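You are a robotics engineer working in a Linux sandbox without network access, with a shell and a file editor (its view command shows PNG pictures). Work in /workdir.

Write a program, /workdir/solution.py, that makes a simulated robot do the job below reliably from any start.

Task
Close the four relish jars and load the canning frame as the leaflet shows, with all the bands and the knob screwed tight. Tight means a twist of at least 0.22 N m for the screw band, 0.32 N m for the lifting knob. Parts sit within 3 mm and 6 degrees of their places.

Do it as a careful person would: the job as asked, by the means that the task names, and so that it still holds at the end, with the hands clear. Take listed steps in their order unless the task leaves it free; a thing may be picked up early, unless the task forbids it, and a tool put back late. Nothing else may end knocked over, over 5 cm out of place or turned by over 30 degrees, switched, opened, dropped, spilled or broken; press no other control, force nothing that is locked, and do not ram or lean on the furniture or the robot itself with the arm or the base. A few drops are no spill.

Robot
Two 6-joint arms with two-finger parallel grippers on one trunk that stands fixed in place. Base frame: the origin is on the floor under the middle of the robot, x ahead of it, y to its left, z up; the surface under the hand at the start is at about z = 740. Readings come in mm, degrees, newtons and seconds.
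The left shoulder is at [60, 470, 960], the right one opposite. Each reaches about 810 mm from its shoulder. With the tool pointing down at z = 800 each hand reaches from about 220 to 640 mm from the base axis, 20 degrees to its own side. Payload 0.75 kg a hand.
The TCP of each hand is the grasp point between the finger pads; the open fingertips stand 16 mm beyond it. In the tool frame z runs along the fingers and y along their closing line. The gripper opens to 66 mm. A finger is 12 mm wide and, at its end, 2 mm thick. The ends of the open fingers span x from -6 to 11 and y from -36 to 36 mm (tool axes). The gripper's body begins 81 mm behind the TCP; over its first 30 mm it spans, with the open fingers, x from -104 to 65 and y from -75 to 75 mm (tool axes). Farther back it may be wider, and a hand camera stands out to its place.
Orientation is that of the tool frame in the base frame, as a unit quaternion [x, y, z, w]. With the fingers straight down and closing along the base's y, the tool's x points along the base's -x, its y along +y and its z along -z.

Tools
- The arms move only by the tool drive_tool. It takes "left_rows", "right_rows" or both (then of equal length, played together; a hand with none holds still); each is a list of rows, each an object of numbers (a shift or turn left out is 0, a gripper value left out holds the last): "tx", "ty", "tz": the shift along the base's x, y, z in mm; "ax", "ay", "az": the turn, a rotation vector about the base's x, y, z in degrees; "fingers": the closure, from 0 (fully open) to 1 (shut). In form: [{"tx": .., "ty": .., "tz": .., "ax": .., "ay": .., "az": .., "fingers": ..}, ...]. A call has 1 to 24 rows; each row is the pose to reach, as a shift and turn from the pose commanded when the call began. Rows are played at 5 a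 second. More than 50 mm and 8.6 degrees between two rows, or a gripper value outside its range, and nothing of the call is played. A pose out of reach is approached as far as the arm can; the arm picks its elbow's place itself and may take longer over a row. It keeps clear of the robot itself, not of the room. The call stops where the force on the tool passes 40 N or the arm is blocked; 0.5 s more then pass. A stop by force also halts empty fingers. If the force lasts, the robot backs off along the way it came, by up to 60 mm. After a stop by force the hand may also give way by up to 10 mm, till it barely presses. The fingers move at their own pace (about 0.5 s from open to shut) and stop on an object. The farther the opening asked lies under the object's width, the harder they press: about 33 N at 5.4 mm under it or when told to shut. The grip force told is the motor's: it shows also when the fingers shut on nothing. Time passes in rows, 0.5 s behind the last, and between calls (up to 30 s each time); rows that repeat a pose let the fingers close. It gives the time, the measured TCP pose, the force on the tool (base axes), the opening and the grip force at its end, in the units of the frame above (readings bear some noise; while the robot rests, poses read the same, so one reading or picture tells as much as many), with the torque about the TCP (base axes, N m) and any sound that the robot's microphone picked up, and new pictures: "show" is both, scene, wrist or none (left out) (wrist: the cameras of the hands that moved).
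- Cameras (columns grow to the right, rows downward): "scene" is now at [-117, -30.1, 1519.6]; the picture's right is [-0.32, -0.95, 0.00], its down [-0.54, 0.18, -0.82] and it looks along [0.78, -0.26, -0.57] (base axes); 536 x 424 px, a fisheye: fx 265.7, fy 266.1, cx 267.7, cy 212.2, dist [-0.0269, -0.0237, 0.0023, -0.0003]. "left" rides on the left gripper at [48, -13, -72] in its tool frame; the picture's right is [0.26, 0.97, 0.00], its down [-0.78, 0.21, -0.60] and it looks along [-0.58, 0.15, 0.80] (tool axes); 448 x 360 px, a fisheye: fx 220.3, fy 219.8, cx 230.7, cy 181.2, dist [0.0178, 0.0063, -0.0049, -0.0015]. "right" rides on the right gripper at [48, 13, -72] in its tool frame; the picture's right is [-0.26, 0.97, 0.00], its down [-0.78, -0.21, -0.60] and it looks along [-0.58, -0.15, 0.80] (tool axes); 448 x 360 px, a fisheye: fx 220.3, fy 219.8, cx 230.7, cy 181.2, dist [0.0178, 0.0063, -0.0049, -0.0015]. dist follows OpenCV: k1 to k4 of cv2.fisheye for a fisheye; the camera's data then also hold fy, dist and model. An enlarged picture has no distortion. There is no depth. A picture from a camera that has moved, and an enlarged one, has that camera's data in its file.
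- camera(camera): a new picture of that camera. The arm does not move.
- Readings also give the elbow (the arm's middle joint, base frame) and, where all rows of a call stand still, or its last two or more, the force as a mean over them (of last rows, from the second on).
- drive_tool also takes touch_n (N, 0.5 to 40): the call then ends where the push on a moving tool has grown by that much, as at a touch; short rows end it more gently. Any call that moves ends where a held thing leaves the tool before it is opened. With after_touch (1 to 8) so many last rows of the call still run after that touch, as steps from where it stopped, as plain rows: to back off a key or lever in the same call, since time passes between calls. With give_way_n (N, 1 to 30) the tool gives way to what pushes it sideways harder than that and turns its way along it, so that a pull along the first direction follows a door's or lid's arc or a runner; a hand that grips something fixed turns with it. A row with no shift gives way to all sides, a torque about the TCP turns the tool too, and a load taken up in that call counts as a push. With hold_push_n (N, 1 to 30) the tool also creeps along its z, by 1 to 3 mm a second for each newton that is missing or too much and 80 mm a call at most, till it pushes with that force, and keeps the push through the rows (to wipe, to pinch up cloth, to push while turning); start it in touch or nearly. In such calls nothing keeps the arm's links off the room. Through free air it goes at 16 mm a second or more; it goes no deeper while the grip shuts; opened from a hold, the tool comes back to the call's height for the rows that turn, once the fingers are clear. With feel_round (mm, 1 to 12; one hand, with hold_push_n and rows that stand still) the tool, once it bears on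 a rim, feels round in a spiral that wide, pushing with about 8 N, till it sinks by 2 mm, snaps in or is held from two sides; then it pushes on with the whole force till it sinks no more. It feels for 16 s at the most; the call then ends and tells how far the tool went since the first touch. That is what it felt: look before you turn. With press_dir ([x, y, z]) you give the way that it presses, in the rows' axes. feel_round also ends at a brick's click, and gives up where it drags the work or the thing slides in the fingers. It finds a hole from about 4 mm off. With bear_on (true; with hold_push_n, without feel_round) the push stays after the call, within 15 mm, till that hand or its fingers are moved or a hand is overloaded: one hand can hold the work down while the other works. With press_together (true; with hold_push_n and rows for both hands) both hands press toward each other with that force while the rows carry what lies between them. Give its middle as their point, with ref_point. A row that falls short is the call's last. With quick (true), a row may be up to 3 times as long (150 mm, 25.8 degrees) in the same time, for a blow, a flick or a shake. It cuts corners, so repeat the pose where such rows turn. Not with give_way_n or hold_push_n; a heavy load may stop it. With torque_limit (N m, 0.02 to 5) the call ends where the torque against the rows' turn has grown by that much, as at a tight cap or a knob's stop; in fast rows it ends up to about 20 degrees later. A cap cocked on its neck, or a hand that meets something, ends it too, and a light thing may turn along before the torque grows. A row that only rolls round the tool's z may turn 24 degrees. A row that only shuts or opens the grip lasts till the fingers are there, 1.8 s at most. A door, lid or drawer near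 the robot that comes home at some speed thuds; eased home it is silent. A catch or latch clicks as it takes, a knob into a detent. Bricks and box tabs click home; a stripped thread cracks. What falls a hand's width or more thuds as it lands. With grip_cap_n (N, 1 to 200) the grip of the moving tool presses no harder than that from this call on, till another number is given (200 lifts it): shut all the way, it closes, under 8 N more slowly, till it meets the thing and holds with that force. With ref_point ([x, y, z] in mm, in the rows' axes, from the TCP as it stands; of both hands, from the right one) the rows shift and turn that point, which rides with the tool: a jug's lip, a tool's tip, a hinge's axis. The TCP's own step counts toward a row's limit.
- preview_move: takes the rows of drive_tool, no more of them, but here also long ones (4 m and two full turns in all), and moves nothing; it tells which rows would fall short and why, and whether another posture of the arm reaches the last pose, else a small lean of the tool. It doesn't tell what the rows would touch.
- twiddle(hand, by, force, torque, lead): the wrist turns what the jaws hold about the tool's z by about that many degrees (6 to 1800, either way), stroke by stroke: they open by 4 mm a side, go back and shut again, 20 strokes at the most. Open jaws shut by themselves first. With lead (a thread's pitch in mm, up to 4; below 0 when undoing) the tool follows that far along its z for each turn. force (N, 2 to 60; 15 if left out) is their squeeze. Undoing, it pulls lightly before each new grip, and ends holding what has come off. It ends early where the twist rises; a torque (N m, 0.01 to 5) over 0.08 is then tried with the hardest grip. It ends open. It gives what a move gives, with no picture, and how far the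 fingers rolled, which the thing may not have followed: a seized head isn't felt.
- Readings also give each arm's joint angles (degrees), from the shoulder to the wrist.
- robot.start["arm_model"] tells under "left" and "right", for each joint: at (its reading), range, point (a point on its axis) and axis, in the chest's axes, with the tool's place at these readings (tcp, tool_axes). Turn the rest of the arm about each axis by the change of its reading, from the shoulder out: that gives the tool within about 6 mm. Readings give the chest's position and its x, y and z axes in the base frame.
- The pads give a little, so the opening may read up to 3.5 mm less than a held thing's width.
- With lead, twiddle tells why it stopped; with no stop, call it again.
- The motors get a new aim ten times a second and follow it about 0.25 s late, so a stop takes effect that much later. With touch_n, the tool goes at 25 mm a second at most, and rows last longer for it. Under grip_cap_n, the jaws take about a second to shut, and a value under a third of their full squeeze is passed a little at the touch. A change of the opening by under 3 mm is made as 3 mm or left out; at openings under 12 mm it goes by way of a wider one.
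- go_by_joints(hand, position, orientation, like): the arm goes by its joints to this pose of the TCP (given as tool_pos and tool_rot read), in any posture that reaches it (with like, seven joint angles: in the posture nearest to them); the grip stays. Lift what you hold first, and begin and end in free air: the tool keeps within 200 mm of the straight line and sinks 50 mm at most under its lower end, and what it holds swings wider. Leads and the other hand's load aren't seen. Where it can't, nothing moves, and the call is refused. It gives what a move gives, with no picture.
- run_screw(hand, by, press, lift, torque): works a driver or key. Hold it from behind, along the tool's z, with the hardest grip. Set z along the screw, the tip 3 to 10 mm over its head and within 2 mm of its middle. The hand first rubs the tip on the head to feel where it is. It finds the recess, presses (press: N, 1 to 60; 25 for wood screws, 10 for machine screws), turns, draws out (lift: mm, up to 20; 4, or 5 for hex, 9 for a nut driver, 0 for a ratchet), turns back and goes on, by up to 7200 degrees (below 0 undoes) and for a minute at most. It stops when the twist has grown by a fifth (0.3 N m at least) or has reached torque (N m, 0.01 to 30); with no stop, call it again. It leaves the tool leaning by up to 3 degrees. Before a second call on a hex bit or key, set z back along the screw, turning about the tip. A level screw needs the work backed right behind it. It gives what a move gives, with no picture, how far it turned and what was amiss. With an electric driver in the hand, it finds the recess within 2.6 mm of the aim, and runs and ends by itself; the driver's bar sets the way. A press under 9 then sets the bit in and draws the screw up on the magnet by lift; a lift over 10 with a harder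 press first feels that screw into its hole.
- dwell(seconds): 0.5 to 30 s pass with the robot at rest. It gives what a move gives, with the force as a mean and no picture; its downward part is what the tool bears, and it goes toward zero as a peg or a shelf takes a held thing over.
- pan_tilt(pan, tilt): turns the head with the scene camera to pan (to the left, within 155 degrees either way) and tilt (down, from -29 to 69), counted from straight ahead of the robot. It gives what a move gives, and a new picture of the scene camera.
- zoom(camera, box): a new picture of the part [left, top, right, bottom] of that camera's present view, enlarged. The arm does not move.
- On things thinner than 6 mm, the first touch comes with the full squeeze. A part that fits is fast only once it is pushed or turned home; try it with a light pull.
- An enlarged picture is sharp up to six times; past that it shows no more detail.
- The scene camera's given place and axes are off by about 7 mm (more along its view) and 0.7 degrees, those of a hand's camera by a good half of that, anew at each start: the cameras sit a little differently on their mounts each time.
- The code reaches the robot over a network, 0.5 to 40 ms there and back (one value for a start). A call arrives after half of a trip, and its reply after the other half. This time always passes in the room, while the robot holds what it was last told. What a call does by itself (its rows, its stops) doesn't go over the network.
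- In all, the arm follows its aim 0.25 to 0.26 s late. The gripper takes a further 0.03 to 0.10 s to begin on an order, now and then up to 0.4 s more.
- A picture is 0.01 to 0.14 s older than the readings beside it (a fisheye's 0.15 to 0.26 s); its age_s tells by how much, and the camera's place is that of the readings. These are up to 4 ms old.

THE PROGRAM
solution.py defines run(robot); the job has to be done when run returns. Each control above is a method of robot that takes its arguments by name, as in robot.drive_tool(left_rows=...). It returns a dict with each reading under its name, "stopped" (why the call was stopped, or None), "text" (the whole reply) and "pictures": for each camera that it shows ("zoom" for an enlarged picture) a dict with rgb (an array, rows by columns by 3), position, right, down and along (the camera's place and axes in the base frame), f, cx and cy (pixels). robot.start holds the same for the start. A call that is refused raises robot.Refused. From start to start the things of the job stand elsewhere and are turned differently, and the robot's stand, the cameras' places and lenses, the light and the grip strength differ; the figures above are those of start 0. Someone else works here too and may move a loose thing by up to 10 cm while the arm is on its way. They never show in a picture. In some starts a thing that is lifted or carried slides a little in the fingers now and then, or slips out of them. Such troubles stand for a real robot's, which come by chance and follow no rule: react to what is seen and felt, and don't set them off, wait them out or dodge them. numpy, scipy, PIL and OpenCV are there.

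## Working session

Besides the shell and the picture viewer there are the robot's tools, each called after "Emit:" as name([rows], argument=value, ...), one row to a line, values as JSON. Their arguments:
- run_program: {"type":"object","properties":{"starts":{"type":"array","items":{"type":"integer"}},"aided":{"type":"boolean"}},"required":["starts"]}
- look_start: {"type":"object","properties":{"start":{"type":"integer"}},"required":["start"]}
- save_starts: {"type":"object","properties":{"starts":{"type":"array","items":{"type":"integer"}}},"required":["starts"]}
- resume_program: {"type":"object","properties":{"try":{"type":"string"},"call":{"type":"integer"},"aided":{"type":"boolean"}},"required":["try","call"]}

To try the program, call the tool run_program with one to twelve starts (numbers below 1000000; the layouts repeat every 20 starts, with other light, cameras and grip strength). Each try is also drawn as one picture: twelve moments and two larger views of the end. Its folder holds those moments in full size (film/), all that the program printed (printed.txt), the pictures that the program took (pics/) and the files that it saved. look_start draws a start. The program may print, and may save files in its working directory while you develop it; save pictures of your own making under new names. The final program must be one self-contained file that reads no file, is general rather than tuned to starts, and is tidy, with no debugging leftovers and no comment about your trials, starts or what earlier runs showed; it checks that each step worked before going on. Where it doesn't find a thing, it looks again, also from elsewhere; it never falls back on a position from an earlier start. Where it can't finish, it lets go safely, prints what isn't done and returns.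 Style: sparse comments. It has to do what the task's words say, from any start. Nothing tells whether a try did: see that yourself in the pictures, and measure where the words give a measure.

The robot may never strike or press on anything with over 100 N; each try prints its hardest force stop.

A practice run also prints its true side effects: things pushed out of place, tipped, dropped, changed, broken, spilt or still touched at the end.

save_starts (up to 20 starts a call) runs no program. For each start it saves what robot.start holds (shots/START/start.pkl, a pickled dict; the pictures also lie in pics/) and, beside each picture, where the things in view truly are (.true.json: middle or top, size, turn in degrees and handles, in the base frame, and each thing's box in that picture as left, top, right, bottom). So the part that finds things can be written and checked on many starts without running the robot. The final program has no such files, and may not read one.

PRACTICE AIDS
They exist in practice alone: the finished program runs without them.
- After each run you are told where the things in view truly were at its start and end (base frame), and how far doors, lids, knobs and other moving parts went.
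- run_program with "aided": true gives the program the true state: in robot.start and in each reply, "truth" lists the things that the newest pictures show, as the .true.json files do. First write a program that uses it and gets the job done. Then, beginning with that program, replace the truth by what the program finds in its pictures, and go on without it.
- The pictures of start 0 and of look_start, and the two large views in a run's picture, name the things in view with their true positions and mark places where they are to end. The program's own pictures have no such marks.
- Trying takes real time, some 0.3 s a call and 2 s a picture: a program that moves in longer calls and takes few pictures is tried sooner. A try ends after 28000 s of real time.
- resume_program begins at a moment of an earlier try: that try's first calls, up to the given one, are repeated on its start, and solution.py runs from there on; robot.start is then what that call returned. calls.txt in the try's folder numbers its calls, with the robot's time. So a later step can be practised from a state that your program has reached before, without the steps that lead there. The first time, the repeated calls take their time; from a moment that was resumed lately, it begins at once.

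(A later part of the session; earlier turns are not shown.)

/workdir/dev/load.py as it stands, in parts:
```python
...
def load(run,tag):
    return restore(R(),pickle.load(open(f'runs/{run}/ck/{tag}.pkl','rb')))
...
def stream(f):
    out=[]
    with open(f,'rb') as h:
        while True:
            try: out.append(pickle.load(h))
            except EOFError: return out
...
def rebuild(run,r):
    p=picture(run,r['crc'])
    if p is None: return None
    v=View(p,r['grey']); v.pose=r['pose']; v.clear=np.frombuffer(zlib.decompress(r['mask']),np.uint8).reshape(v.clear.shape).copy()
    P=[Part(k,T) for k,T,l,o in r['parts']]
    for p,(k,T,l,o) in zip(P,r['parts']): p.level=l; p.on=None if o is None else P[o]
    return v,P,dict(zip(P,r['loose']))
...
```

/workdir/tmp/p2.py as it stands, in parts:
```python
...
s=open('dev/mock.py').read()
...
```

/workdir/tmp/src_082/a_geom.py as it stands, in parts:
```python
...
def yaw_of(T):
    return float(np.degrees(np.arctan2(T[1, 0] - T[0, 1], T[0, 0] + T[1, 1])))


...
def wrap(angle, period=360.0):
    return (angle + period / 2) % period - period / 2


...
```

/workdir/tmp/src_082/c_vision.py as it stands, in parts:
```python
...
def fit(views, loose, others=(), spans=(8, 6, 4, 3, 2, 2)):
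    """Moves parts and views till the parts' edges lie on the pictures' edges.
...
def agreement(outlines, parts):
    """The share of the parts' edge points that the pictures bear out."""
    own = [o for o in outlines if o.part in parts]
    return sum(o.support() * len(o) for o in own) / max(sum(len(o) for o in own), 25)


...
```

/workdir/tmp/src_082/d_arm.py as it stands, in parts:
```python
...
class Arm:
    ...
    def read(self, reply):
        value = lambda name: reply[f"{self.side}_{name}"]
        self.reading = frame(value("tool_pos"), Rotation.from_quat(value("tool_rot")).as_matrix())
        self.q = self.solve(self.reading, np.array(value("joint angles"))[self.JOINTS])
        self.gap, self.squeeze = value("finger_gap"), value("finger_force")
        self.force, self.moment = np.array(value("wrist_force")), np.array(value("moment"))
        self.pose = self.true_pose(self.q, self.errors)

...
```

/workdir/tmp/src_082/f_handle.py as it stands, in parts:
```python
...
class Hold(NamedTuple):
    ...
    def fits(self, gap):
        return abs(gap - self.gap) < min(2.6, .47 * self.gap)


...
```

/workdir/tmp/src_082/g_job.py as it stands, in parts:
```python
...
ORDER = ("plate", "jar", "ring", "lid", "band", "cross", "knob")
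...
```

```bash
cd /workdir && export OMP_NUM_THREADS=1 && cat > tmp/pl2.py <<'EOF'
exec(open('dev/load.py').read())
rows=[]
for run in sys.argv[1:]:
    F=stream(f'runs/{run}/fits.pkl'); seen={}
    for r in F:
        if r['held'] is not None and r['held']>0 and r['loose'][0][1][0]==5: seen.setdefault(r['n'],r)
    for n,r in seen.items():
        x=rebuild(run,r)
        if not x: continue
        v,P,loose=x; O,cov=fit([v],loose,P,r['spans']); b=P[0]; h=P[r['held']]
        st=[p for p in loose if p is not h]
        rows.append((h.kind,run[-8:],n,agreement(O,st),np.sqrt(np.linalg.eigvalsh(cov[:2,:2]).max())))
pickle.dump(rows,open('tmp/pl2.pkl','wb'))
for k in ORDER:
    a=[r for r in rows if r[0]==k]; s=np.array([r[3:] for r in a])
    print(k,len(a),'share pct',np.percentile(s[:,0],[0,2,10,50]).round(2).tolist(),'sd',np.percentile(s[:,1],[50,90,98,100]).round(2).tolist(),[(r[1],r[2],round(r[3],2),round(r[4],1)) for r in a if r[3]<.55 or r[4]>1.1][:6])
EOF
timeout 550 python tmp/pl2.py $(cd runs; ls -d 082_start* 080_start16*) 2>&1 | tail -10 | sed 's/np.float64//g'
```

```text
plate 32 share pct [0.35, 0.44, 0.79, 0.93] sd [0.41, 1.48, 3.07, 5.0] [('start163', 96, 0.35, (1.9)), ('start165', 96, 0.97, (5.0)), ('start173', 108, 0.94, (1.5)), ('start176', 102, 0.5, (1.6))]
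jar 157 share pct [0.54, 0.57, 0.67, 0.81] sd [0.34, 0.57, 0.77, 0.91] [('start161', 342, 0.54, (0.5)), ('start171', 318, 0.54, (0.5))]
ring 84 share pct [0.6, 0.64, 0.69, 0.78] sd [0.18, 0.19, 0.2, 0.23] []
lid 85 share pct [0.71, 0.71, 0.74, 0.8] sd [0.17, 0.2, 0.21, 0.22] []
band 84 share pct [0.7, 0.75, 0.8, 0.86] sd [0.21, 0.25, 0.27, 0.28] []
cross 21 share pct [0.69, 0.69, 0.73, 0.76] sd [0.34, 0.38, 0.38, 0.38] []
knob 22 share pct [0.62, 0.63, 0.65, 0.68] sd [0.29, 0.31, 0.33, 0.34] []
```

```bash
cd /workdir && export OMP_NUM_THREADS=1 && cat > tmp/pl3.py <<'EOF'
exec(open('dev/load.py').read())
for run in sys.argv[1:]:
    F=stream(f'runs/{run}/fits.pkl'); G_={}
    for r in F:
        if len(r['loose'])==2 and r['held'] is None and r['parts'][1][0]=='plate' and r['loose'][1][1][3]==7: G_.setdefault(r['n'],[]).append(r)
    for n,rs in G_.items():
        out=[]
        for k in (6,5,7,4,8):
            if k>=len(rs): continue
            v,P,loose=rebuild(run,rs[k]); O,cov=fit([v],loose,P,rs[k]['spans']); b,p=P[:2]
            out.append(f"{agreement(O,[p]):.2f}/{agreement(O,[b]):.2f}/{wrap(yaw_of(p.pose)-yaw_of(b.pose),90):+.0f}")
        print(run[-8:],n,len(rs),*out,flush=True)
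EOF
timeout 550 python tmp/pl3.py $(cd runs; ls -d 082_start* 080_start*) 2>&1 | tail -32
```

```text
start160 116 14 0.87/0.68/-0 0.86/0.70/+1 0.87/0.65/+0 0.53/0.62/-2 0.33/0.75/+3
start161 122 14 1.00/0.61/+0 1.00/0.60/-3 1.00/0.64/+4 1.00/0.35/-6 1.00/0.41/+7
start161 190 14 0.98/0.61/+0 0.98/0.69/-3 0.98/0.58/+4 0.98/0.74/-7 0.26/0.32/+9
start162 143 14 0.99/0.50/-2 0.99/0.52/-3 0.99/0.64/+3 0.99/0.57/-7 0.99/0.63/+7
start163 179 14 0.97/0.83/+0 0.97/0.87/-3 0.98/0.30/-8 0.98/0.42/-6 0.97/0.83/+7
start163 229 14 1.00/0.87/+0 1.00/0.74/-4 1.00/0.79/+4 1.00/0.71/-5 1.00/0.65/+8
start164 125 14 0.89/0.60/+1 0.89/0.61/+0 0.88/0.69/+1 0.40/0.27/-4 0.88/0.67/+1
start165 122 14 0.96/0.89/+0 0.96/0.89/+0 0.96/0.88/+0 0.17/0.50/-13 0.96/0.89/+0
start167 123 14 0.91/0.75/-1 0.91/0.68/-4 0.91/0.65/+4 0.91/0.67/-5 0.91/0.61/+5
start168 121 14 1.00/0.68/+0 0.98/0.41/+4 0.99/0.50/+4 0.99/0.36/-7 0.99/0.32/+7
start169 123 14 0.99/0.59/+0 0.99/0.58/-3 0.98/0.54/+3 0.99/0.67/-7 0.99/0.72/+7
start172 123 14 0.94/0.71/-1 0.94/0.64/-3 0.94/0.55/+3 0.21/0.45/-10 0.94/0.52/+6
start177 123 14 0.99/0.53/-0 0.99/0.52/-4 0.98/0.41/+4 0.99/0.48/-8 0.99/0.53/+7
start179 124 14 0.93/0.73/-0 0.94/0.70/-0 0.94/0.73/-0 0.94/0.69/-1 0.94/0.71/-0
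start166 126 14 0.93/0.82/+0 0.93/0.82/+0 0.93/0.82/+0 0.19/0.29/-10 0.92/0.78/+0
start170 124 14 0.94/0.80/+0 0.94/0.80/+0 0.94/0.80/+0 0.23/0.45/-8 0.94/0.80/+0
start171 165 14 0.98/0.81/+0 0.98/0.68/+0 0.98/0.82/+0 0.24/0.52/-12 0.97/0.82/+0
start173 340 14 0.95/0.87/+0 0.94/0.73/+0 0.94/0.83/+0 0.41/0.66/-8 0.26/0.48/+13
start174 123 14 0.91/0.76/-0 0.91/0.82/-0 0.91/0.79/-0 0.37/0.44/-9 0.54/0.54/+1
start175 122 14 0.89/0.80/+0 0.89/0.72/-1 0.90/0.78/+0 0.89/0.83/+0 0.89/0.84/+1
start176 127 14 0.38/0.20/+5 0.20/0.18/-7 0.90/0.25/+4 0.21/0.20/-12 0.90/0.27/+16
start176 201 14 0.99/0.69/-0 0.99/0.61/-4 0.99/0.55/+3 0.99/0.59/-5 0.99/0.56/+7
start178 130 14 0.99/0.56/+0 1.00/0.37/-3 0.99/0.43/+7 1.00/0.30/-7 1.00/0.36/+8
start178 183 14 0.99/0.48/+1 0.99/0.56/-3 0.99/0.34/+6 0.99/0.32/-6 0.99/0.33/+8
start178 237 14 1.00/0.50/+0 0.99/0.31/-3 0.99/0.34/+6 0.99/0.24/-7 1.00/0.52/+8
start181 123 14 1.00/0.77/+0 1.00/0.76/-3 1.00/0.72/+4 1.00/0.75/-7 0.27/0.78/+11
start181 172 14 0.99/0.61/+0 0.99/0.60/-5 0.99/0.60/+4 0.99/0.54/-6 0.96/0.59/+7
start182 110 14 1.00/0.75/-1 1.00/0.67/-4 1.00/0.75/+3 1.00/0.57/-7 1.00/0.78/+6
start188 118 14 0.98/0.70/-0 0.98/0.71/-4 0.98/0.56/+3 0.98/0.49/-7 0.97/0.46/+6
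start197 155 14 0.99/0.71/+0 0.99/0.64/-3 0.99/0.66/+4 0.99/0.67/-7 0.41/0.47/+9
```

```bash
cd /workdir && wc -l src/*.py && cat final.py && cat mk.sh
```

```text
   126 src/a_geom.py
   228 src/b_shapes.py
   335 src/c_vision.py
   295 src/d_arm.py
   351 src/e_bench.py
   514 src/f_handle.py
   592 src/g_job.py
  2441 total
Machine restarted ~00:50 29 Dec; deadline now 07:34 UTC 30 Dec
Knob: catch at underside z115.4 (118.6 on tip), ~1760deg to seat, grip holds >0.63Nm; eccentric grip drags frame (059 ck s4 1740, end 1744)
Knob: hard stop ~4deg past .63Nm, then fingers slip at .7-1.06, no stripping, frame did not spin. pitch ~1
"""Builds solution.py from src without the development notes."""
import glob,re,ast,sys
text=''.join(open(f).read() for f in sorted(glob.glob('src/[a-g]_*.py')))
lines=text.split('\n'); tree=ast.parse(text); drop=set()
for n in ast.walk(tree):
    if isinstance(n,ast.Expr) and isinstance(n.value,ast.Call) and getattr(n.value.func,'id','')=='note':
        drop|=set(range(n.lineno-1,n.end_lineno))
text='\n'.join(l for k,l in enumerate(lines) if k not in drop)
text=text.replace('except Trouble as trouble:\n                setbacks','except Trouble:\n                setbacks')
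text=re.sub(r'\n{2,}(# -{20})',r'\n\n\n\1',text)
assert 'note(' not in text and 'judge' not in text.replace('judged','')
ast.parse(text); open(sys.argv[1] if len(sys.argv)>1 else 'solution.py','w').write(text)
print(len(text.split('\n')),'lines; longest',max(map(len,text.split('\n'))))
#!/bin/bash
# mk.sh "python overrides | dev file names" [RUN TAG]
cd /workdir
cat src/[a-g]_*.py dev/devlib.py dev/inject.py > solution.py
if [ -n "$2" ]; then f=$(ls runs/$2*/ck/$3.pkl); echo "BLOB='$(base64 -w0 $f)'" >> solution.py; python -c "import pickle;print('$f call',pickle.load(open('$f','rb'))['n'])"; fi
w=${1%% *}; if [ -f "dev/$w.py" ]; then cat dev/$w.py >> solution.py; echo "${1#$w}" | sed 's/^ //' >> solution.py; else echo "$1" >> solution.py; fi
python -m py_compile solution.py
```

```bash
cd /workdir && cat src/g_job.py
```

```text
# ---------------------------------------------------------------- the steps of the leaflet

ORDER = ("plate", "jar", "ring", "lid", "band", "cross", "knob")
LEVELS = {"plate": 6, "jar": 6, "ring": 78, "lid": 76, "band": 71.5, "cross": 90.5, "knob": 108.5}
BEARERS = {"plate": "base", "jar": "plate", "ring": "jar", "lid": "jar", "band": "jar", "cross": "base", "knob": "base"}
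HOLES = PITCH * np.array([(1, 1), (1, -1), (-1, 1), (-1, -1)])
LOOKOUTS = [((-28, 0, 0), 0), ((-10, 40, 0), 20), ((-10, -40, 0), 20), ((0, 0, 0), 0), ((30, 0, 0), 20)]
STROKE = 160


def across(off):
    """The facings at which the fingers close about along this direction."""
    return [bearing(off) + turn + slant for turn in (90, -90) for slant in (0, 12, -12)]


class Job(Handler):
    def seat(self, kind, on, aside=(0, 0)):
        """Where the underside of a part belongs."""
        return apply(on.pose, (*aside, 0)) * (1, 1, 0) + (TABLE + LEVELS[kind]) * UP

    def bare_jar(self, kind):
        return next(jar for jar in self.of("jar") if all(p.on is not jar for p in self.of(kind)))

    def candidates(self, kind, near=None):
        """The loose parts of a kind: fallen ones first, then the nearest to the frame or to this point."""
        near = self.one("base").at if near is None else near
        return sorted(self.loose(kind), key=lambda p: (not p.fallen, norm(p.at - near)))

    def place_of(self, part):
        if part.kind == "jar":
            nearest = lambda on: min((self.seat("jar", on, hole) for hole in HOLES), key=lambda p: norm(p - part.at))
            return (nearest(part.on) + nearest(part.on.on)) / 2
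        return self.seat(part.kind, part.on)

    def attach(self, part, on, above=0.0):
        part.on, part.level, part.fallen = on, TABLE + LEVELS[part.kind] + above, False
        part.pose = upright(part.pose, part.level)

    def detach(self, part):
        """Counts a part as loose again, so that it is taken and placed anew."""
        part.on, part.level, part.fallen = None, part.at[2], True
        raise Trouble(f"the {part.kind} does not sit as it should")

    def sight_from(self, poses, sight):
        """Looks from one pose after another, till what is sought shows."""
        trouble = Trouble("there is no place to look from")
        for T in poses:
            self.travel(self.left, T)
            try:
                return sight()
            except Trouble as unseen:
                trouble = unseen
        raise trouble

    def draw_near(self, T, sight):
        """Carries a jar up to the frame, and looks at both before lifting it over the edge."""
        arm, base = self.left, self.one("base")
        way = self.way_to(arm, T, arm.points())
        while way and np.abs((inv(base.pose) @ way[-1] @ arm.grip)[:2, 3]).max() < 122:
            way.pop()
        if len(way) > 2:
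            arm.follow(way)
            self.check_grip(arm)
            with suppress(Trouble):
                sight(14, 5)

    def bring(self, seat, entry, sight, yaw=None, R=None):
        """Holds the part just over its seat, having seen both from aside and from there."""
        arm = self.left
        free = R is None
        if free:
            poses = placings(arm.grip, seat() + 5 * UP, yaw and yaw())
            _, k = self.best(arm, poses, hand_points(HOLDS[arm.held.kind].opening), slack=.5,
                             carry=Carry(arm.held, arm.grip, arm.pose))
            if k is None:
                raise Trouble(f"the {arm.held.kind} can't be placed as it is held")
            R = poses[k][:3, :3]

        def pose(height):
            turn = yaw_of(frame(R=R) @ arm.grip)
            turn += wrap(yaw() - turn, 90) if yaw else 0
            if free:
                return standing(*seat() + height * UP, turn) @ inv(arm.grip)
            return frame(seat() + height * UP - R @ arm.grip[:3, 3], R)

        lookouts = [(R @ aside * (1, 1, 0), max(entry + 28, CRUISE - 15 - seat()[2]) + rise) for aside, rise in LOOKOUTS]
        if arm.held.kind == "jar":
            lookouts.insert(0, (np.zeros(3), entry + 22))
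            self.draw_near(pose(entry + 22), sight)
        spots = (arm.drawn_in(frame(aside) @ pose(height)) for aside, height in lookouts)
        spots = (T for T in spots if self.passable(arm, [T], arm.points(), 8))
        self.sight_from(islice(spots, 3), lambda: (self.check_grip(arm), sight(14, 5)))
        over = pose(max(entry + 20, (arm.pose @ arm.grip)[2, 3] - seat()[2]))
        arm.follow(arm.path(arm.pose, over, 15) + arm.path(over, pose(entry + 13), 12))
        with suppress(Trouble):
            sight(0, 1)
        arm.move(pose(entry + 9), 5)
        return apply(pose(0), arm.tip)

    def insert(self, point, entry, spacing, bite=4.0):
        """Lowers the held part till it is in by so much; where it meets a rim, it tries the nearest spot that is left."""
        arm, tried, drift = self.left, [], np.zeros(3)
        spots = sorted(square_grid(4 * spacing, spacing / 4), key=norm)
        for _ in range(20):
            spot = next(s for s in spots if all(norm(s - other) > .8 * spacing for other in tried))
            arm.settle(point + spot + (entry + (13 if tried else 6)) * UP, .35 * spacing, 4.5, 5)
            arm.lower(point + spot - drift + (entry - bite - 1) * UP, 2.5, 2.5)
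            note("peck", arm.held.kind, spot[:2], arm.at - point, arm.force)
            tried.append((arm.at - point) * (1, 1, 0))
            if arm.at[2] < point[2] + entry - bite:
                return point + tried[-1]
            drift = np.clip(drift + .4 * (tried[-1] - spot), -2, 2)
            arm.move(up(arm.pose, 15), 6)
        raise Trouble(f"the {arm.held.kind} does not go in")

    def push_home(self, point, within=3.5):
        arm = self.left
        for attempt in range(6):
            arm.lower(point - 5 * UP, 3, 3)
            note("home", arm.held.kind, arm.at - point, arm.force)
            if arm.at[2] < point[2] + within:
                return arm.bear(1)
            arm.bear(7)
            arm.wiggle(3 + attempt)
        raise Trouble(f"the {arm.held.kind} does not go down")

    def leave(self, on, height, above=0.0):
        arm, part = self.left, self.left.held
        self.release(arm)
        self.attach(part, on, above)
        arm.move(up(arm.pose, height), 10)

    def hover(self, point, opening, facings=FACINGS, x=3.0):
        """The easiest upright pose with the fingertips round a point."""
        poses = [frame(point - pointing(f) @ (x, 0, 16), pointing(f)) for f in facings]
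        _, k = self.best(self.left, poses, hand_points(opening)[hand_points(opening)[:, 2] < 0])
        if k is None:
            raise Trouble("the frame is out of the left hand's reach")
        return poses[k]

    def compare(self, part, root, spread, radius=None):
        """Measures a part against what bears it, in one picture; tells whether it was seen."""
        arm, point = self.left, part.at + .6 * part.shape.height * UP
        view = arm.hide_fingers(arm.picture(point, radius or 1.5 * part.shape.radius + 10), arm.gap)
        turns = range(-42, 43, 7) if part.kind in SQUARE else [0]
        motions = [standing(*self.place_of(part), yaw_of(part.pose) + turn) @ inv(part.pose) for turn in turns]
        motions.append(frame(seek([view], self.stack(part), self.parts, 7)))
        return self.likeliest(part, motions, lambda: self.measure([view], root, 2.5, freed=(part, spread)))

    def misfit(self, part, radius=None):
        """How far a part is off its place, and its axis; one that is not there is given up for lost."""
        for attempt in range(2):
            root = part.on if part.on.kind == "jar" else self.one("base")
            if self.compare(part, root, (3, 3, 3, 7, 7, 5), radius):
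                off = part.at - self.place_of(part)
                note("sits", part.kind, off, part.pose[:2, 2] * 57.3)
                return off, part.pose[:3, 2]
            self.view_from_above(part, 60 + 60 * attempt)
            self.look_at_frame(self.left, 16)
        self.lose(part)
        raise Trouble(f"the {part.kind} is not on the {part.on.kind}")

    def askew(self, part):
        return wrap(yaw_of(part.pose) - yaw_of(part.on.pose) - 45 * (part.kind == "cross"), 90)

    def confirm(self, part, aside, rise, tilt, radius=None):
        off, _ = self.misfit(part, radius)
        if norm(off[:2]) > aside or off[2] > rise or tilt_of(part.pose) > tilt:
            self.detach(part)
        part.pose = upright(part.pose, part.level)

    def sight_frame(self, half, aside):
        self.look_at_frame(self.left, half, aside)

    def sight_jar(self, jar):
        return lambda half, aside: self.look(self.left, jar, half, aside, jar.at + 78 * UP, 48)

    def sight_post(self, half, aside):
        base = self.one("base")
        self.look(self.left, base, half, aside, base.at + 95 * UP, 75)

    def place_plate(self):
        arm, base, plate = self.left, self.one("base"), self.candidates("plate")[0]
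        if norm((plate.at - base.at)[:2]) > 150:
            self.drag(25)
        seat, yaw = lambda: self.seat("plate", base), lambda: yaw_of(base.pose)
        self.fetch([plate], seat, 0, yaw(), 50, 90)
        for _ in range(3):
            point = self.insert(self.bring(seat, 90, self.sight_frame, yaw), 86, 2.2, 10)
            self.push_home(point, 16)
            if arm.at[2] < point[2] + 6:
                return self.leave(base, 90)
        raise Trouble("the plate's legs stand on the rim")

    def check_plate(self, plate):
        self.confirm(plate, 3.5, 7, 5)
        note("plate yaw", self.askew(plate))
        if abs(self.askew(plate)) > 6:
            self.detach(plate)
        plate.on.pose = standing(*plate.on.at, yaw_of(plate.on.pose) + self.askew(plate))

    def place_jar(self):
        arm, plate = self.left, self.one("plate")
        self.drag(40)
        holes = [h for h in HOLES if all(norm(jar.at - self.seat("jar", plate, h)) > 20 for jar in self.of("jar") if jar.on)]
        # Near holes first; of the last two the far one, so that no jar has to be lifted over another.
        hole = (max if len(holes) == 2 else min)(holes, key=lambda h: norm(self.seat("jar", plate, h) - arm.shoulder))
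        jars = self.candidates("jar", np.array([self.top[0, 0] + 150, plate.at[1] + 100, TABLE]))
        seat = lambda: self.seat("jar", plate, hole)
        self.fetch(jars, seat, steepest=0 if norm((seat() - arm.shoulder)[:2]) < 570 else 35)
        point = self.bring(seat, 24, self.sight_frame)
        self.push_home(self.insert(point, 24, 2.0, 7))
        self.leave(plate, 60)

    def check_jar(self, jar):
        self.confirm(jar, 5, 6, 6, 75)

    def place_ring(self):
        """Hooks the ring's far side over the jar's lip and lets the near side down."""
        while self.drag(12):
            pass
        arm, jar = self.left, self.bare_jar("ring")
        seat = lambda: self.seat("ring", jar)
        self.fetch(self.candidates("ring"), seat, 10)
        side = np.sign(arm.grip[1, 3])
        level = frame(arm.grip[:3, 3], pointing(0))
        poses = [T @ frame(R=rot((10 * side, 0, 0))) for T in placings(level, seat() + 15 * UP)]
        _, k = self.best(arm, poses, hand_points(14))
        if k is None:
            raise Trouble("the frame is out of the left hand's reach")
        R = poses[k][:3, :3]
        far = side * unit(R[:, 1] * (1, 1, 0))
        point = self.bring(lambda: seat() + 2 * far + 3.3 * UP, 6, self.sight_jar(jar), R=R)
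        arm.settle(point + 12 * UP, .4, 4)
        arm.lower(point, 2, 2.5)
        note("ring down", arm.at - point, arm.force)
        arm.nudge(arm.steps_for(0, point - 3.5 * far - arm.at), 2)
        ring = arm.held
        self.release(arm, 14)
        self.attach(ring, jar)
        ring.pose = frame(seat())
        arm.move(up(arm.pose, 25), 8)

    def view_from_above(self, part, height=30):
        self.move_near(self.hover(part.at + (part.shape.height + height) * UP, 66, x=23), 66)

    def move_near(self, T, opening):
        """Goes to a pose over the frame; directly if that is close by and clear."""
        arm = self.left
        path = arm.path(arm.pose, T, 12)
        if not arm.parked and norm(T[:3, 3] - arm.pose[:3, 3]) < 70 and arm.passes(path) and all(
                clearance(apply(X, hand_points(w)), self.parts, 4) > 3 for X in path for w in (round(arm.gap), opening)):
            arm.follow(path, fingers=1 - opening / 66)
        else:
            self.travel(arm, T, opening)

    def touch(self, point, opening, facings=FACINGS, x=3.0, stay=False):
        """Sets the fingertips down on something at about this point; tells how much higher that is."""
        arm = self.left
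        self.move_near(up(self.hover(point, opening, facings, x), 16), opening)
        point = point - x * arm.pose[:3, 0]
        arm.settle(point + 14 * UP, .5, 4)
        arm.lower(point - 5 * UP, 2, 2.2)
        note("touch", arm.at - point, arm.force)
        height = arm.at[2] - point[2]
        if not stay:
            arm.move(up(arm.pose, 20), 8)
        return height

    def pinch(self, point, off, wide, narrow):
        """Closes the fingers evenly round a point, along the line on which something lies off it."""
        arm = self.left
        self.move_near(up(self.hover(point, wide, across(off)), 22), wide)
        point = point - 3 * arm.pose[:3, 0]
        arm.settle(point + 18 * UP, .4, 4)
        if arm.lower(point, 2.5, 2.2) or arm.at[2] < point[2] + 2:
            arm.settle(point, .4, 4, 3)
            arm.set_fingers(narrow, 4)
            note("pinch", arm.at - point, arm.gap)
            arm.set_fingers(wide)
        arm.move(up(arm.pose, 24), 8)

    def check_ring(self, ring):
        jar = ring.on
        for _ in range(6):
            self.view_from_above(ring)
            off, axis = self.misfit(ring)
            if norm(off[:2]) < 1.0 and off[2] < 1.3 and norm(axis[:2]) < .04:
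                return self.attach(ring, jar)
            if norm(off[:2]) > 9:
                break
            if norm(off[:2]) > 1.0:
                self.pinch(jar.at + 69 * UP, off, 60, 44)
            else:
                self.touch(jar.at + 76 * UP, 42, across(axis))
        self.detach(ring)

    def place_lid(self):
        arm, jar = self.left, self.bare_jar("lid")
        seat = lambda: self.seat("lid", jar)
        self.fetch(self.candidates("lid"), seat, 4, steepest=25)
        point = self.bring(seat, 6, self.sight_jar(jar))
        arm.settle(point + 10 * UP, .35, 2.5)
        arm.lower(point, 2.5, 2.5)
        note("lid down", arm.at - point, arm.force)
        arm.bear(1)
        self.leave(jar, 20)

    def check_lid(self, lid):
        jar = lid.on
        for _ in range(4):
            self.view_from_above(lid)
            off, _ = self.misfit(lid)
            if norm(off[:2]) > 7:
                break
            if norm(off[:2]) > 2:
                self.pinch(self.place_of(lid) + 8 * UP, off, 62, 45)
            elif self.touch(self.place_of(lid) + 12 * UP, 24) < 1.8:
                return self.attach(lid, jar)
        self.detach(lid)

    def grip_to_turn(self, part):
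        """Takes a band or the knob where it sits, with the wrist wound back."""
        arm, hold = self.left, HOLDS[part.kind]
        T = Grasp(bearing(part.at - arm.shoulder), 0, -STROKE).pose(part)
        self.move_near(up(T, 26), hold.opening - 3)
        (self.sight_jar(part.on) if part.kind == "band" else self.sight_post)(4, 2)
        point = apply(Grasp(0).pose(part), arm.tip) * (1, 1, 0) + (part.level + hold.height + hold.depth - 16) * UP
        arm.settle(point + 22 * UP, .5, 5)
        arm.lower(point, 3, 3)
        arm.set_fingers(0, 4)
        note("regrip", part.kind, arm.at - point, arm.gap, part.at[2] - part.level)
        if not hold.fits(arm.gap):
            raise Trouble(f"the fingers missed the {part.kind}")

    def turn(self, part, press, limit, steps):
        """Turns what the fingers hold as far as the wrist goes, or till the twist passes a limit."""
        arm = self.left
        arm.bear(press)
        top = arm.at[2]
        for _ in range(steps):
            arm.load(press * UP, .6, 2 * STROKE / steps)
            note("turn", part.kind, arm.at - part.at, arm.force, arm.twist)
            if arm.twist > limit:
                break
        part.level = max(part.level - max(0.0, top - arm.at[2]), TABLE + LEVELS[part.kind])

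    def let_go(self, part):
        arm = self.left
        arm.bear(0)
        arm.set_fingers(HOLDS[part.kind].opening - 3)
        part.pose = upright(part.pose, part.level)
        arm.move(up(arm.pose, 24), 8)

    def place_band(self):
        arm, jar = self.left, self.bare_jar("band")
        seat = lambda: self.seat("band", jar)
        self.fetch(self.candidates("band"), seat, 6, steepest=25)
        point = self.insert(self.bring(seat, 16.5, self.sight_jar(jar)), 16.5, 1.4)
        for radius in 3, 4, 5:
            arm.lower(point, 2.5, 2.5)
            note("band down", arm.at - point, arm.force)
            if arm.at[2] < point[2] + 6.5:
                break
            arm.bear(7)
            arm.wiggle(radius)
        arm.bear(1)
        self.leave(jar, 24, np.clip(arm.at[2] - point[2], 5, 12))

    def twist_band(self, band, shove):
        """Turns the band by the fingertips on its top, pressing the jar down and against its hole so that it holds."""
        arm, twists = self.left, [0.0] * 3
        try:
            for k in range(24):
                x, y = arm.pose[:3, :2].T
                aside = shove * y + x * np.clip(arm.force @ x, -5, 5)
                arm.load(31.5 * UP + (k > 1) * aside, .6, (k > 3) * (3 if abs(shove) > 5 else 2), .5)
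                lever = (band.at - arm.at) / 1e3
                twists.append(arm.twist - max(0, np.cross(lever, arm.force)[2]))
                note("twist", lever * 1e3, arm.force, twists[-1])
                if np.mean(twists[-3:]) > .32 or norm(lever[:2]) > .008:
                    break
        except Trouble:
            arm.relax()
        arm.bear(1)
        arm.move(up(arm.pose, 20), 8)
        return max(np.convolve(twists, np.ones(3) / 3))

    def centre_jar(self, band):
        jar = band.on
        for _ in range(3):
            self.view_from_above(band)
            self.compare(jar, jar.on.on, (3, 3, .02, .02, .02, .1), 85)
            off = jar.at - self.place_of(jar)
            note("centre", off, judge())
            if norm(off[:2]) < 1.2:
                return
            self.pinch(band.at - off * (1, 1, 0) + 7 * UP, off, 64, 48)
            self.shift(jar, frame(-off * (1, 1, 0)))

    def check_band(self, band):
        arm, jar, best = self.left, band.on, 0.0
        for attempt, shove in enumerate((-7, -4, 7, -4, 4, -5, 5, -4)):
            for _ in range(0 if best > .15 else 2 if band.level > TABLE + LEVELS["band"] + 3 else 1):
                self.grip_to_turn(band)
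                self.turn(band, 12, .2, 4)
                self.let_go(band)
            self.view_from_above(band)
            self.sight_jar(jar)(4, 2)
            height = self.touch(self.place_of(band) + 19 * UP, 45, [bearing(band.at - arm.shoulder) + 20], 1.5, True)
            self.attach(band, jar, max(0.0, height))
            if height > 2.5:
                arm.move(up(arm.pose, 20), 8)
                continue
            best = max(best, self.twist_band(band, shove))
            note("tight", best)
            if best > max(.25, .3 - .012 * attempt):
                self.attach(band, jar)
                return self.centre_jar(band)
        raise Trouble("a band does not get tight")

    def place_cross(self):
        base = self.one("base")
        seat, yaw = lambda: self.seat("cross", base), lambda: yaw_of(base.pose) + 45
        self.fetch(self.candidates("cross"), seat, 0, yaw(), 10)
        point = self.bring(seat, 27.5, self.sight_post, yaw)
        self.push_home(self.insert(point, 27.5, 2.8, 8))
        self.leave(base, 50)

    def check_cross(self, cross):
        self.confirm(cross, 3, 4, 5)
        note("cross yaw", self.askew(cross))
        if abs(self.askew(cross)) > 3.5:
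            self.detach(cross)

    def place_knob(self):
        """Starts the knob on its thread, and lets go only once it holds against a light pull."""
        arm, base = self.left, self.one("base")
        seat = lambda: self.seat("knob", base)
        knob = self.fetch(self.candidates("knob"), seat, 10)
        for peck in [np.zeros(3)] + [heading(a) for a in range(0, 360, 60)]:
            point = self.bring(seat, 9.5, self.sight_post, R=pointing(bearing(base.at - arm.shoulder), 0, -STROKE))
            arm.settle(point + 1.3 * peck + 14 * UP, .3, 2.5)
            note("checkpoint", "knob")
            arm.lower(point + 1.3 * peck, 2, 2.5)
            note("knob down", arm.at - point, arm.force)
            self.turn(knob, 6, .4, 4)
            if arm.held_down():
                arm.bear(0)
                self.leave(base, 24, 4)
                knob.pose = frame(seat() + 4 * UP)
                return
        raise Trouble("the knob does not take the thread")

    def check_knob(self, knob):
        arm = self.left
        for _ in range(12):
            self.grip_to_turn(knob)
            self.turn(knob, 12, .4, 8)
            twist = arm.twist
            if twist > .4:
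                arm.load(12 * UP, .6, 8)
                twist = arm.twist
            note("tight", twist, knob.level - TABLE)
            self.let_go(knob)
            if twist > .4:
                return
        raise Trouble("the knob does not get tight")

    def free_hand(self, arm):
        """Sets down what a hand holds, on a free spot or else just below; what it has dropped counts as lost."""
        if arm.parked:
            return
        arm.relax()
        if arm.held and arm.gap > 1.5:
            with suppress(Trouble):
                self.set_down(arm)
        if arm.held:
            part, arm.held.pose = arm.held, arm.pose @ arm.grip
            if arm.gap > 1.5:
                with suppress(Trouble):
                    arm.lower(arm.at * (1, 1, 0) + TABLE * UP, 3, 2.5)
                self.release(arm)
            arm.held, part.fallen = None, True
            self.lose(part)
        elif arm.squeeze > 5:
            arm.set_fingers(min(66, arm.gap + 12))

    def retrieve(self, kind, near=None):
        """Hunts for a part; one that has landed in its place counts as put there, and is checked in its turn."""
        part = self.hunt(kind, near)
        for on in self.of(BEARERS.get(kind)) if part else ():
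            vacant, part.on = kind == "jar" or all(p.on is not on for p in self.of(kind)), on
            off = part.at - self.place_of(part)
            if vacant and norm(off[:2]) < 6 and off[2] < 11 and tilt_of(part.pose) < 10:
                return self.attach(part, on, max(0.0, off[2]) * (kind in ("band", "knob")))
            part.on = None

    def recover(self):
        """Frees the hands, and looks at the table afresh."""
        for arm in self.arms:
            self.free_hand(arm)
        self.survey([kind for kind in self.COUNTS if not any(p.fallen and p.kind == kind for p in self.lost)])
        lost, self.lost = self.lost, []
        for part in lost:
            if len(self.of(part.kind)) < self.COUNTS[part.kind]:
                self.retrieve(part.kind, part.middle)
        if any(ring.on for ring in self.of("ring")):
            self.drag(30)

    def get_bearings(self, tilt):
        for arm in self.arms:
            self.park(arm)
        self.parts.clear()
        self.head.face_table(tilt)
        tiles = self.survey(("jar", "band", "knob", "ring", "lid"))
        self.calibrate(tiles)
        self.take_stock(tiles)
        self.calibrate(tiles + self.look_round(self.right) + self.look_round(self.left))
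        self.survey()
        for arm in self.arms:
            self.feel_table(arm)

    def begin(self):
        for tilt in 50, 44, 56:
            with suppress(Trouble):
                return self.get_bearings(tilt)
        raise Trouble("the table could not be made out")

    def missing(self):
        """How many parts of each kind are not yet in place, in the leaflet's order."""
        counts = {kind: self.COUNTS[kind] - sum(p.done for p in self.of(kind)) for kind in ORDER}
        return {kind: count for kind, count in counts.items() if count > 0}

    def search(self, kind):
        """Looks for a part with the head, in the frame and in any posture, and with the hands' cameras."""
        count = len(self.of(kind))
        for look in self.survey, lambda: self.retrieve(kind, self.one("base").at), lambda: self.search_by_hand(kind):
            look()
            if len(self.of(kind)) > count:
                return
        self.decoys.clear()
        raise Trouble(f"a {kind} is missing")

    def advance(self, kind):
        part = next((p for p in self.of(kind) if p.on and not p.done), None)
        if part:
            getattr(self, f"check_{kind}")(part)
            part.done, self.unrest = True, 0
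            note("checkpoint", kind + str(sum(p.done for p in self.of(kind))))
        elif self.loose(kind):
            getattr(self, f"place_{kind}")()
        else:
            self.search(kind)

    def work(self):
        setbacks, upset = Counter(), False
        while self.missing():
            kind = next(iter(self.missing()))
            try:
                if upset:
                    self.recover()
                upset = False
                self.advance(kind)
            except Trouble as trouble:
                note("trouble", trouble)
                setbacks[kind], self.unrest, upset = setbacks[kind] + 1, self.unrest + 1, True
                if setbacks[kind] > 12:
                    raise

    def finish(self):
        """Lets go of anything that is still held, and takes both hands away."""
        for arm in self.arms:
            with suppress(Trouble):
                self.free_hand(arm)
            with suppress(Trouble):
                self.park(arm)


def run(robot):
    job = Job(robot)
    try:
        job.begin()
        job.work()
    except Trouble as trouble:
        print(f"Stopped: {trouble}.")
    finally:
        job.finish()
    undone = ", ".join(f"{count} x {kind}" for kind, count in job.missing().items())
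    print(f"Not in place or not tight: {undone}." if undone else "The frame is loaded; bands and knob are tight.")
```

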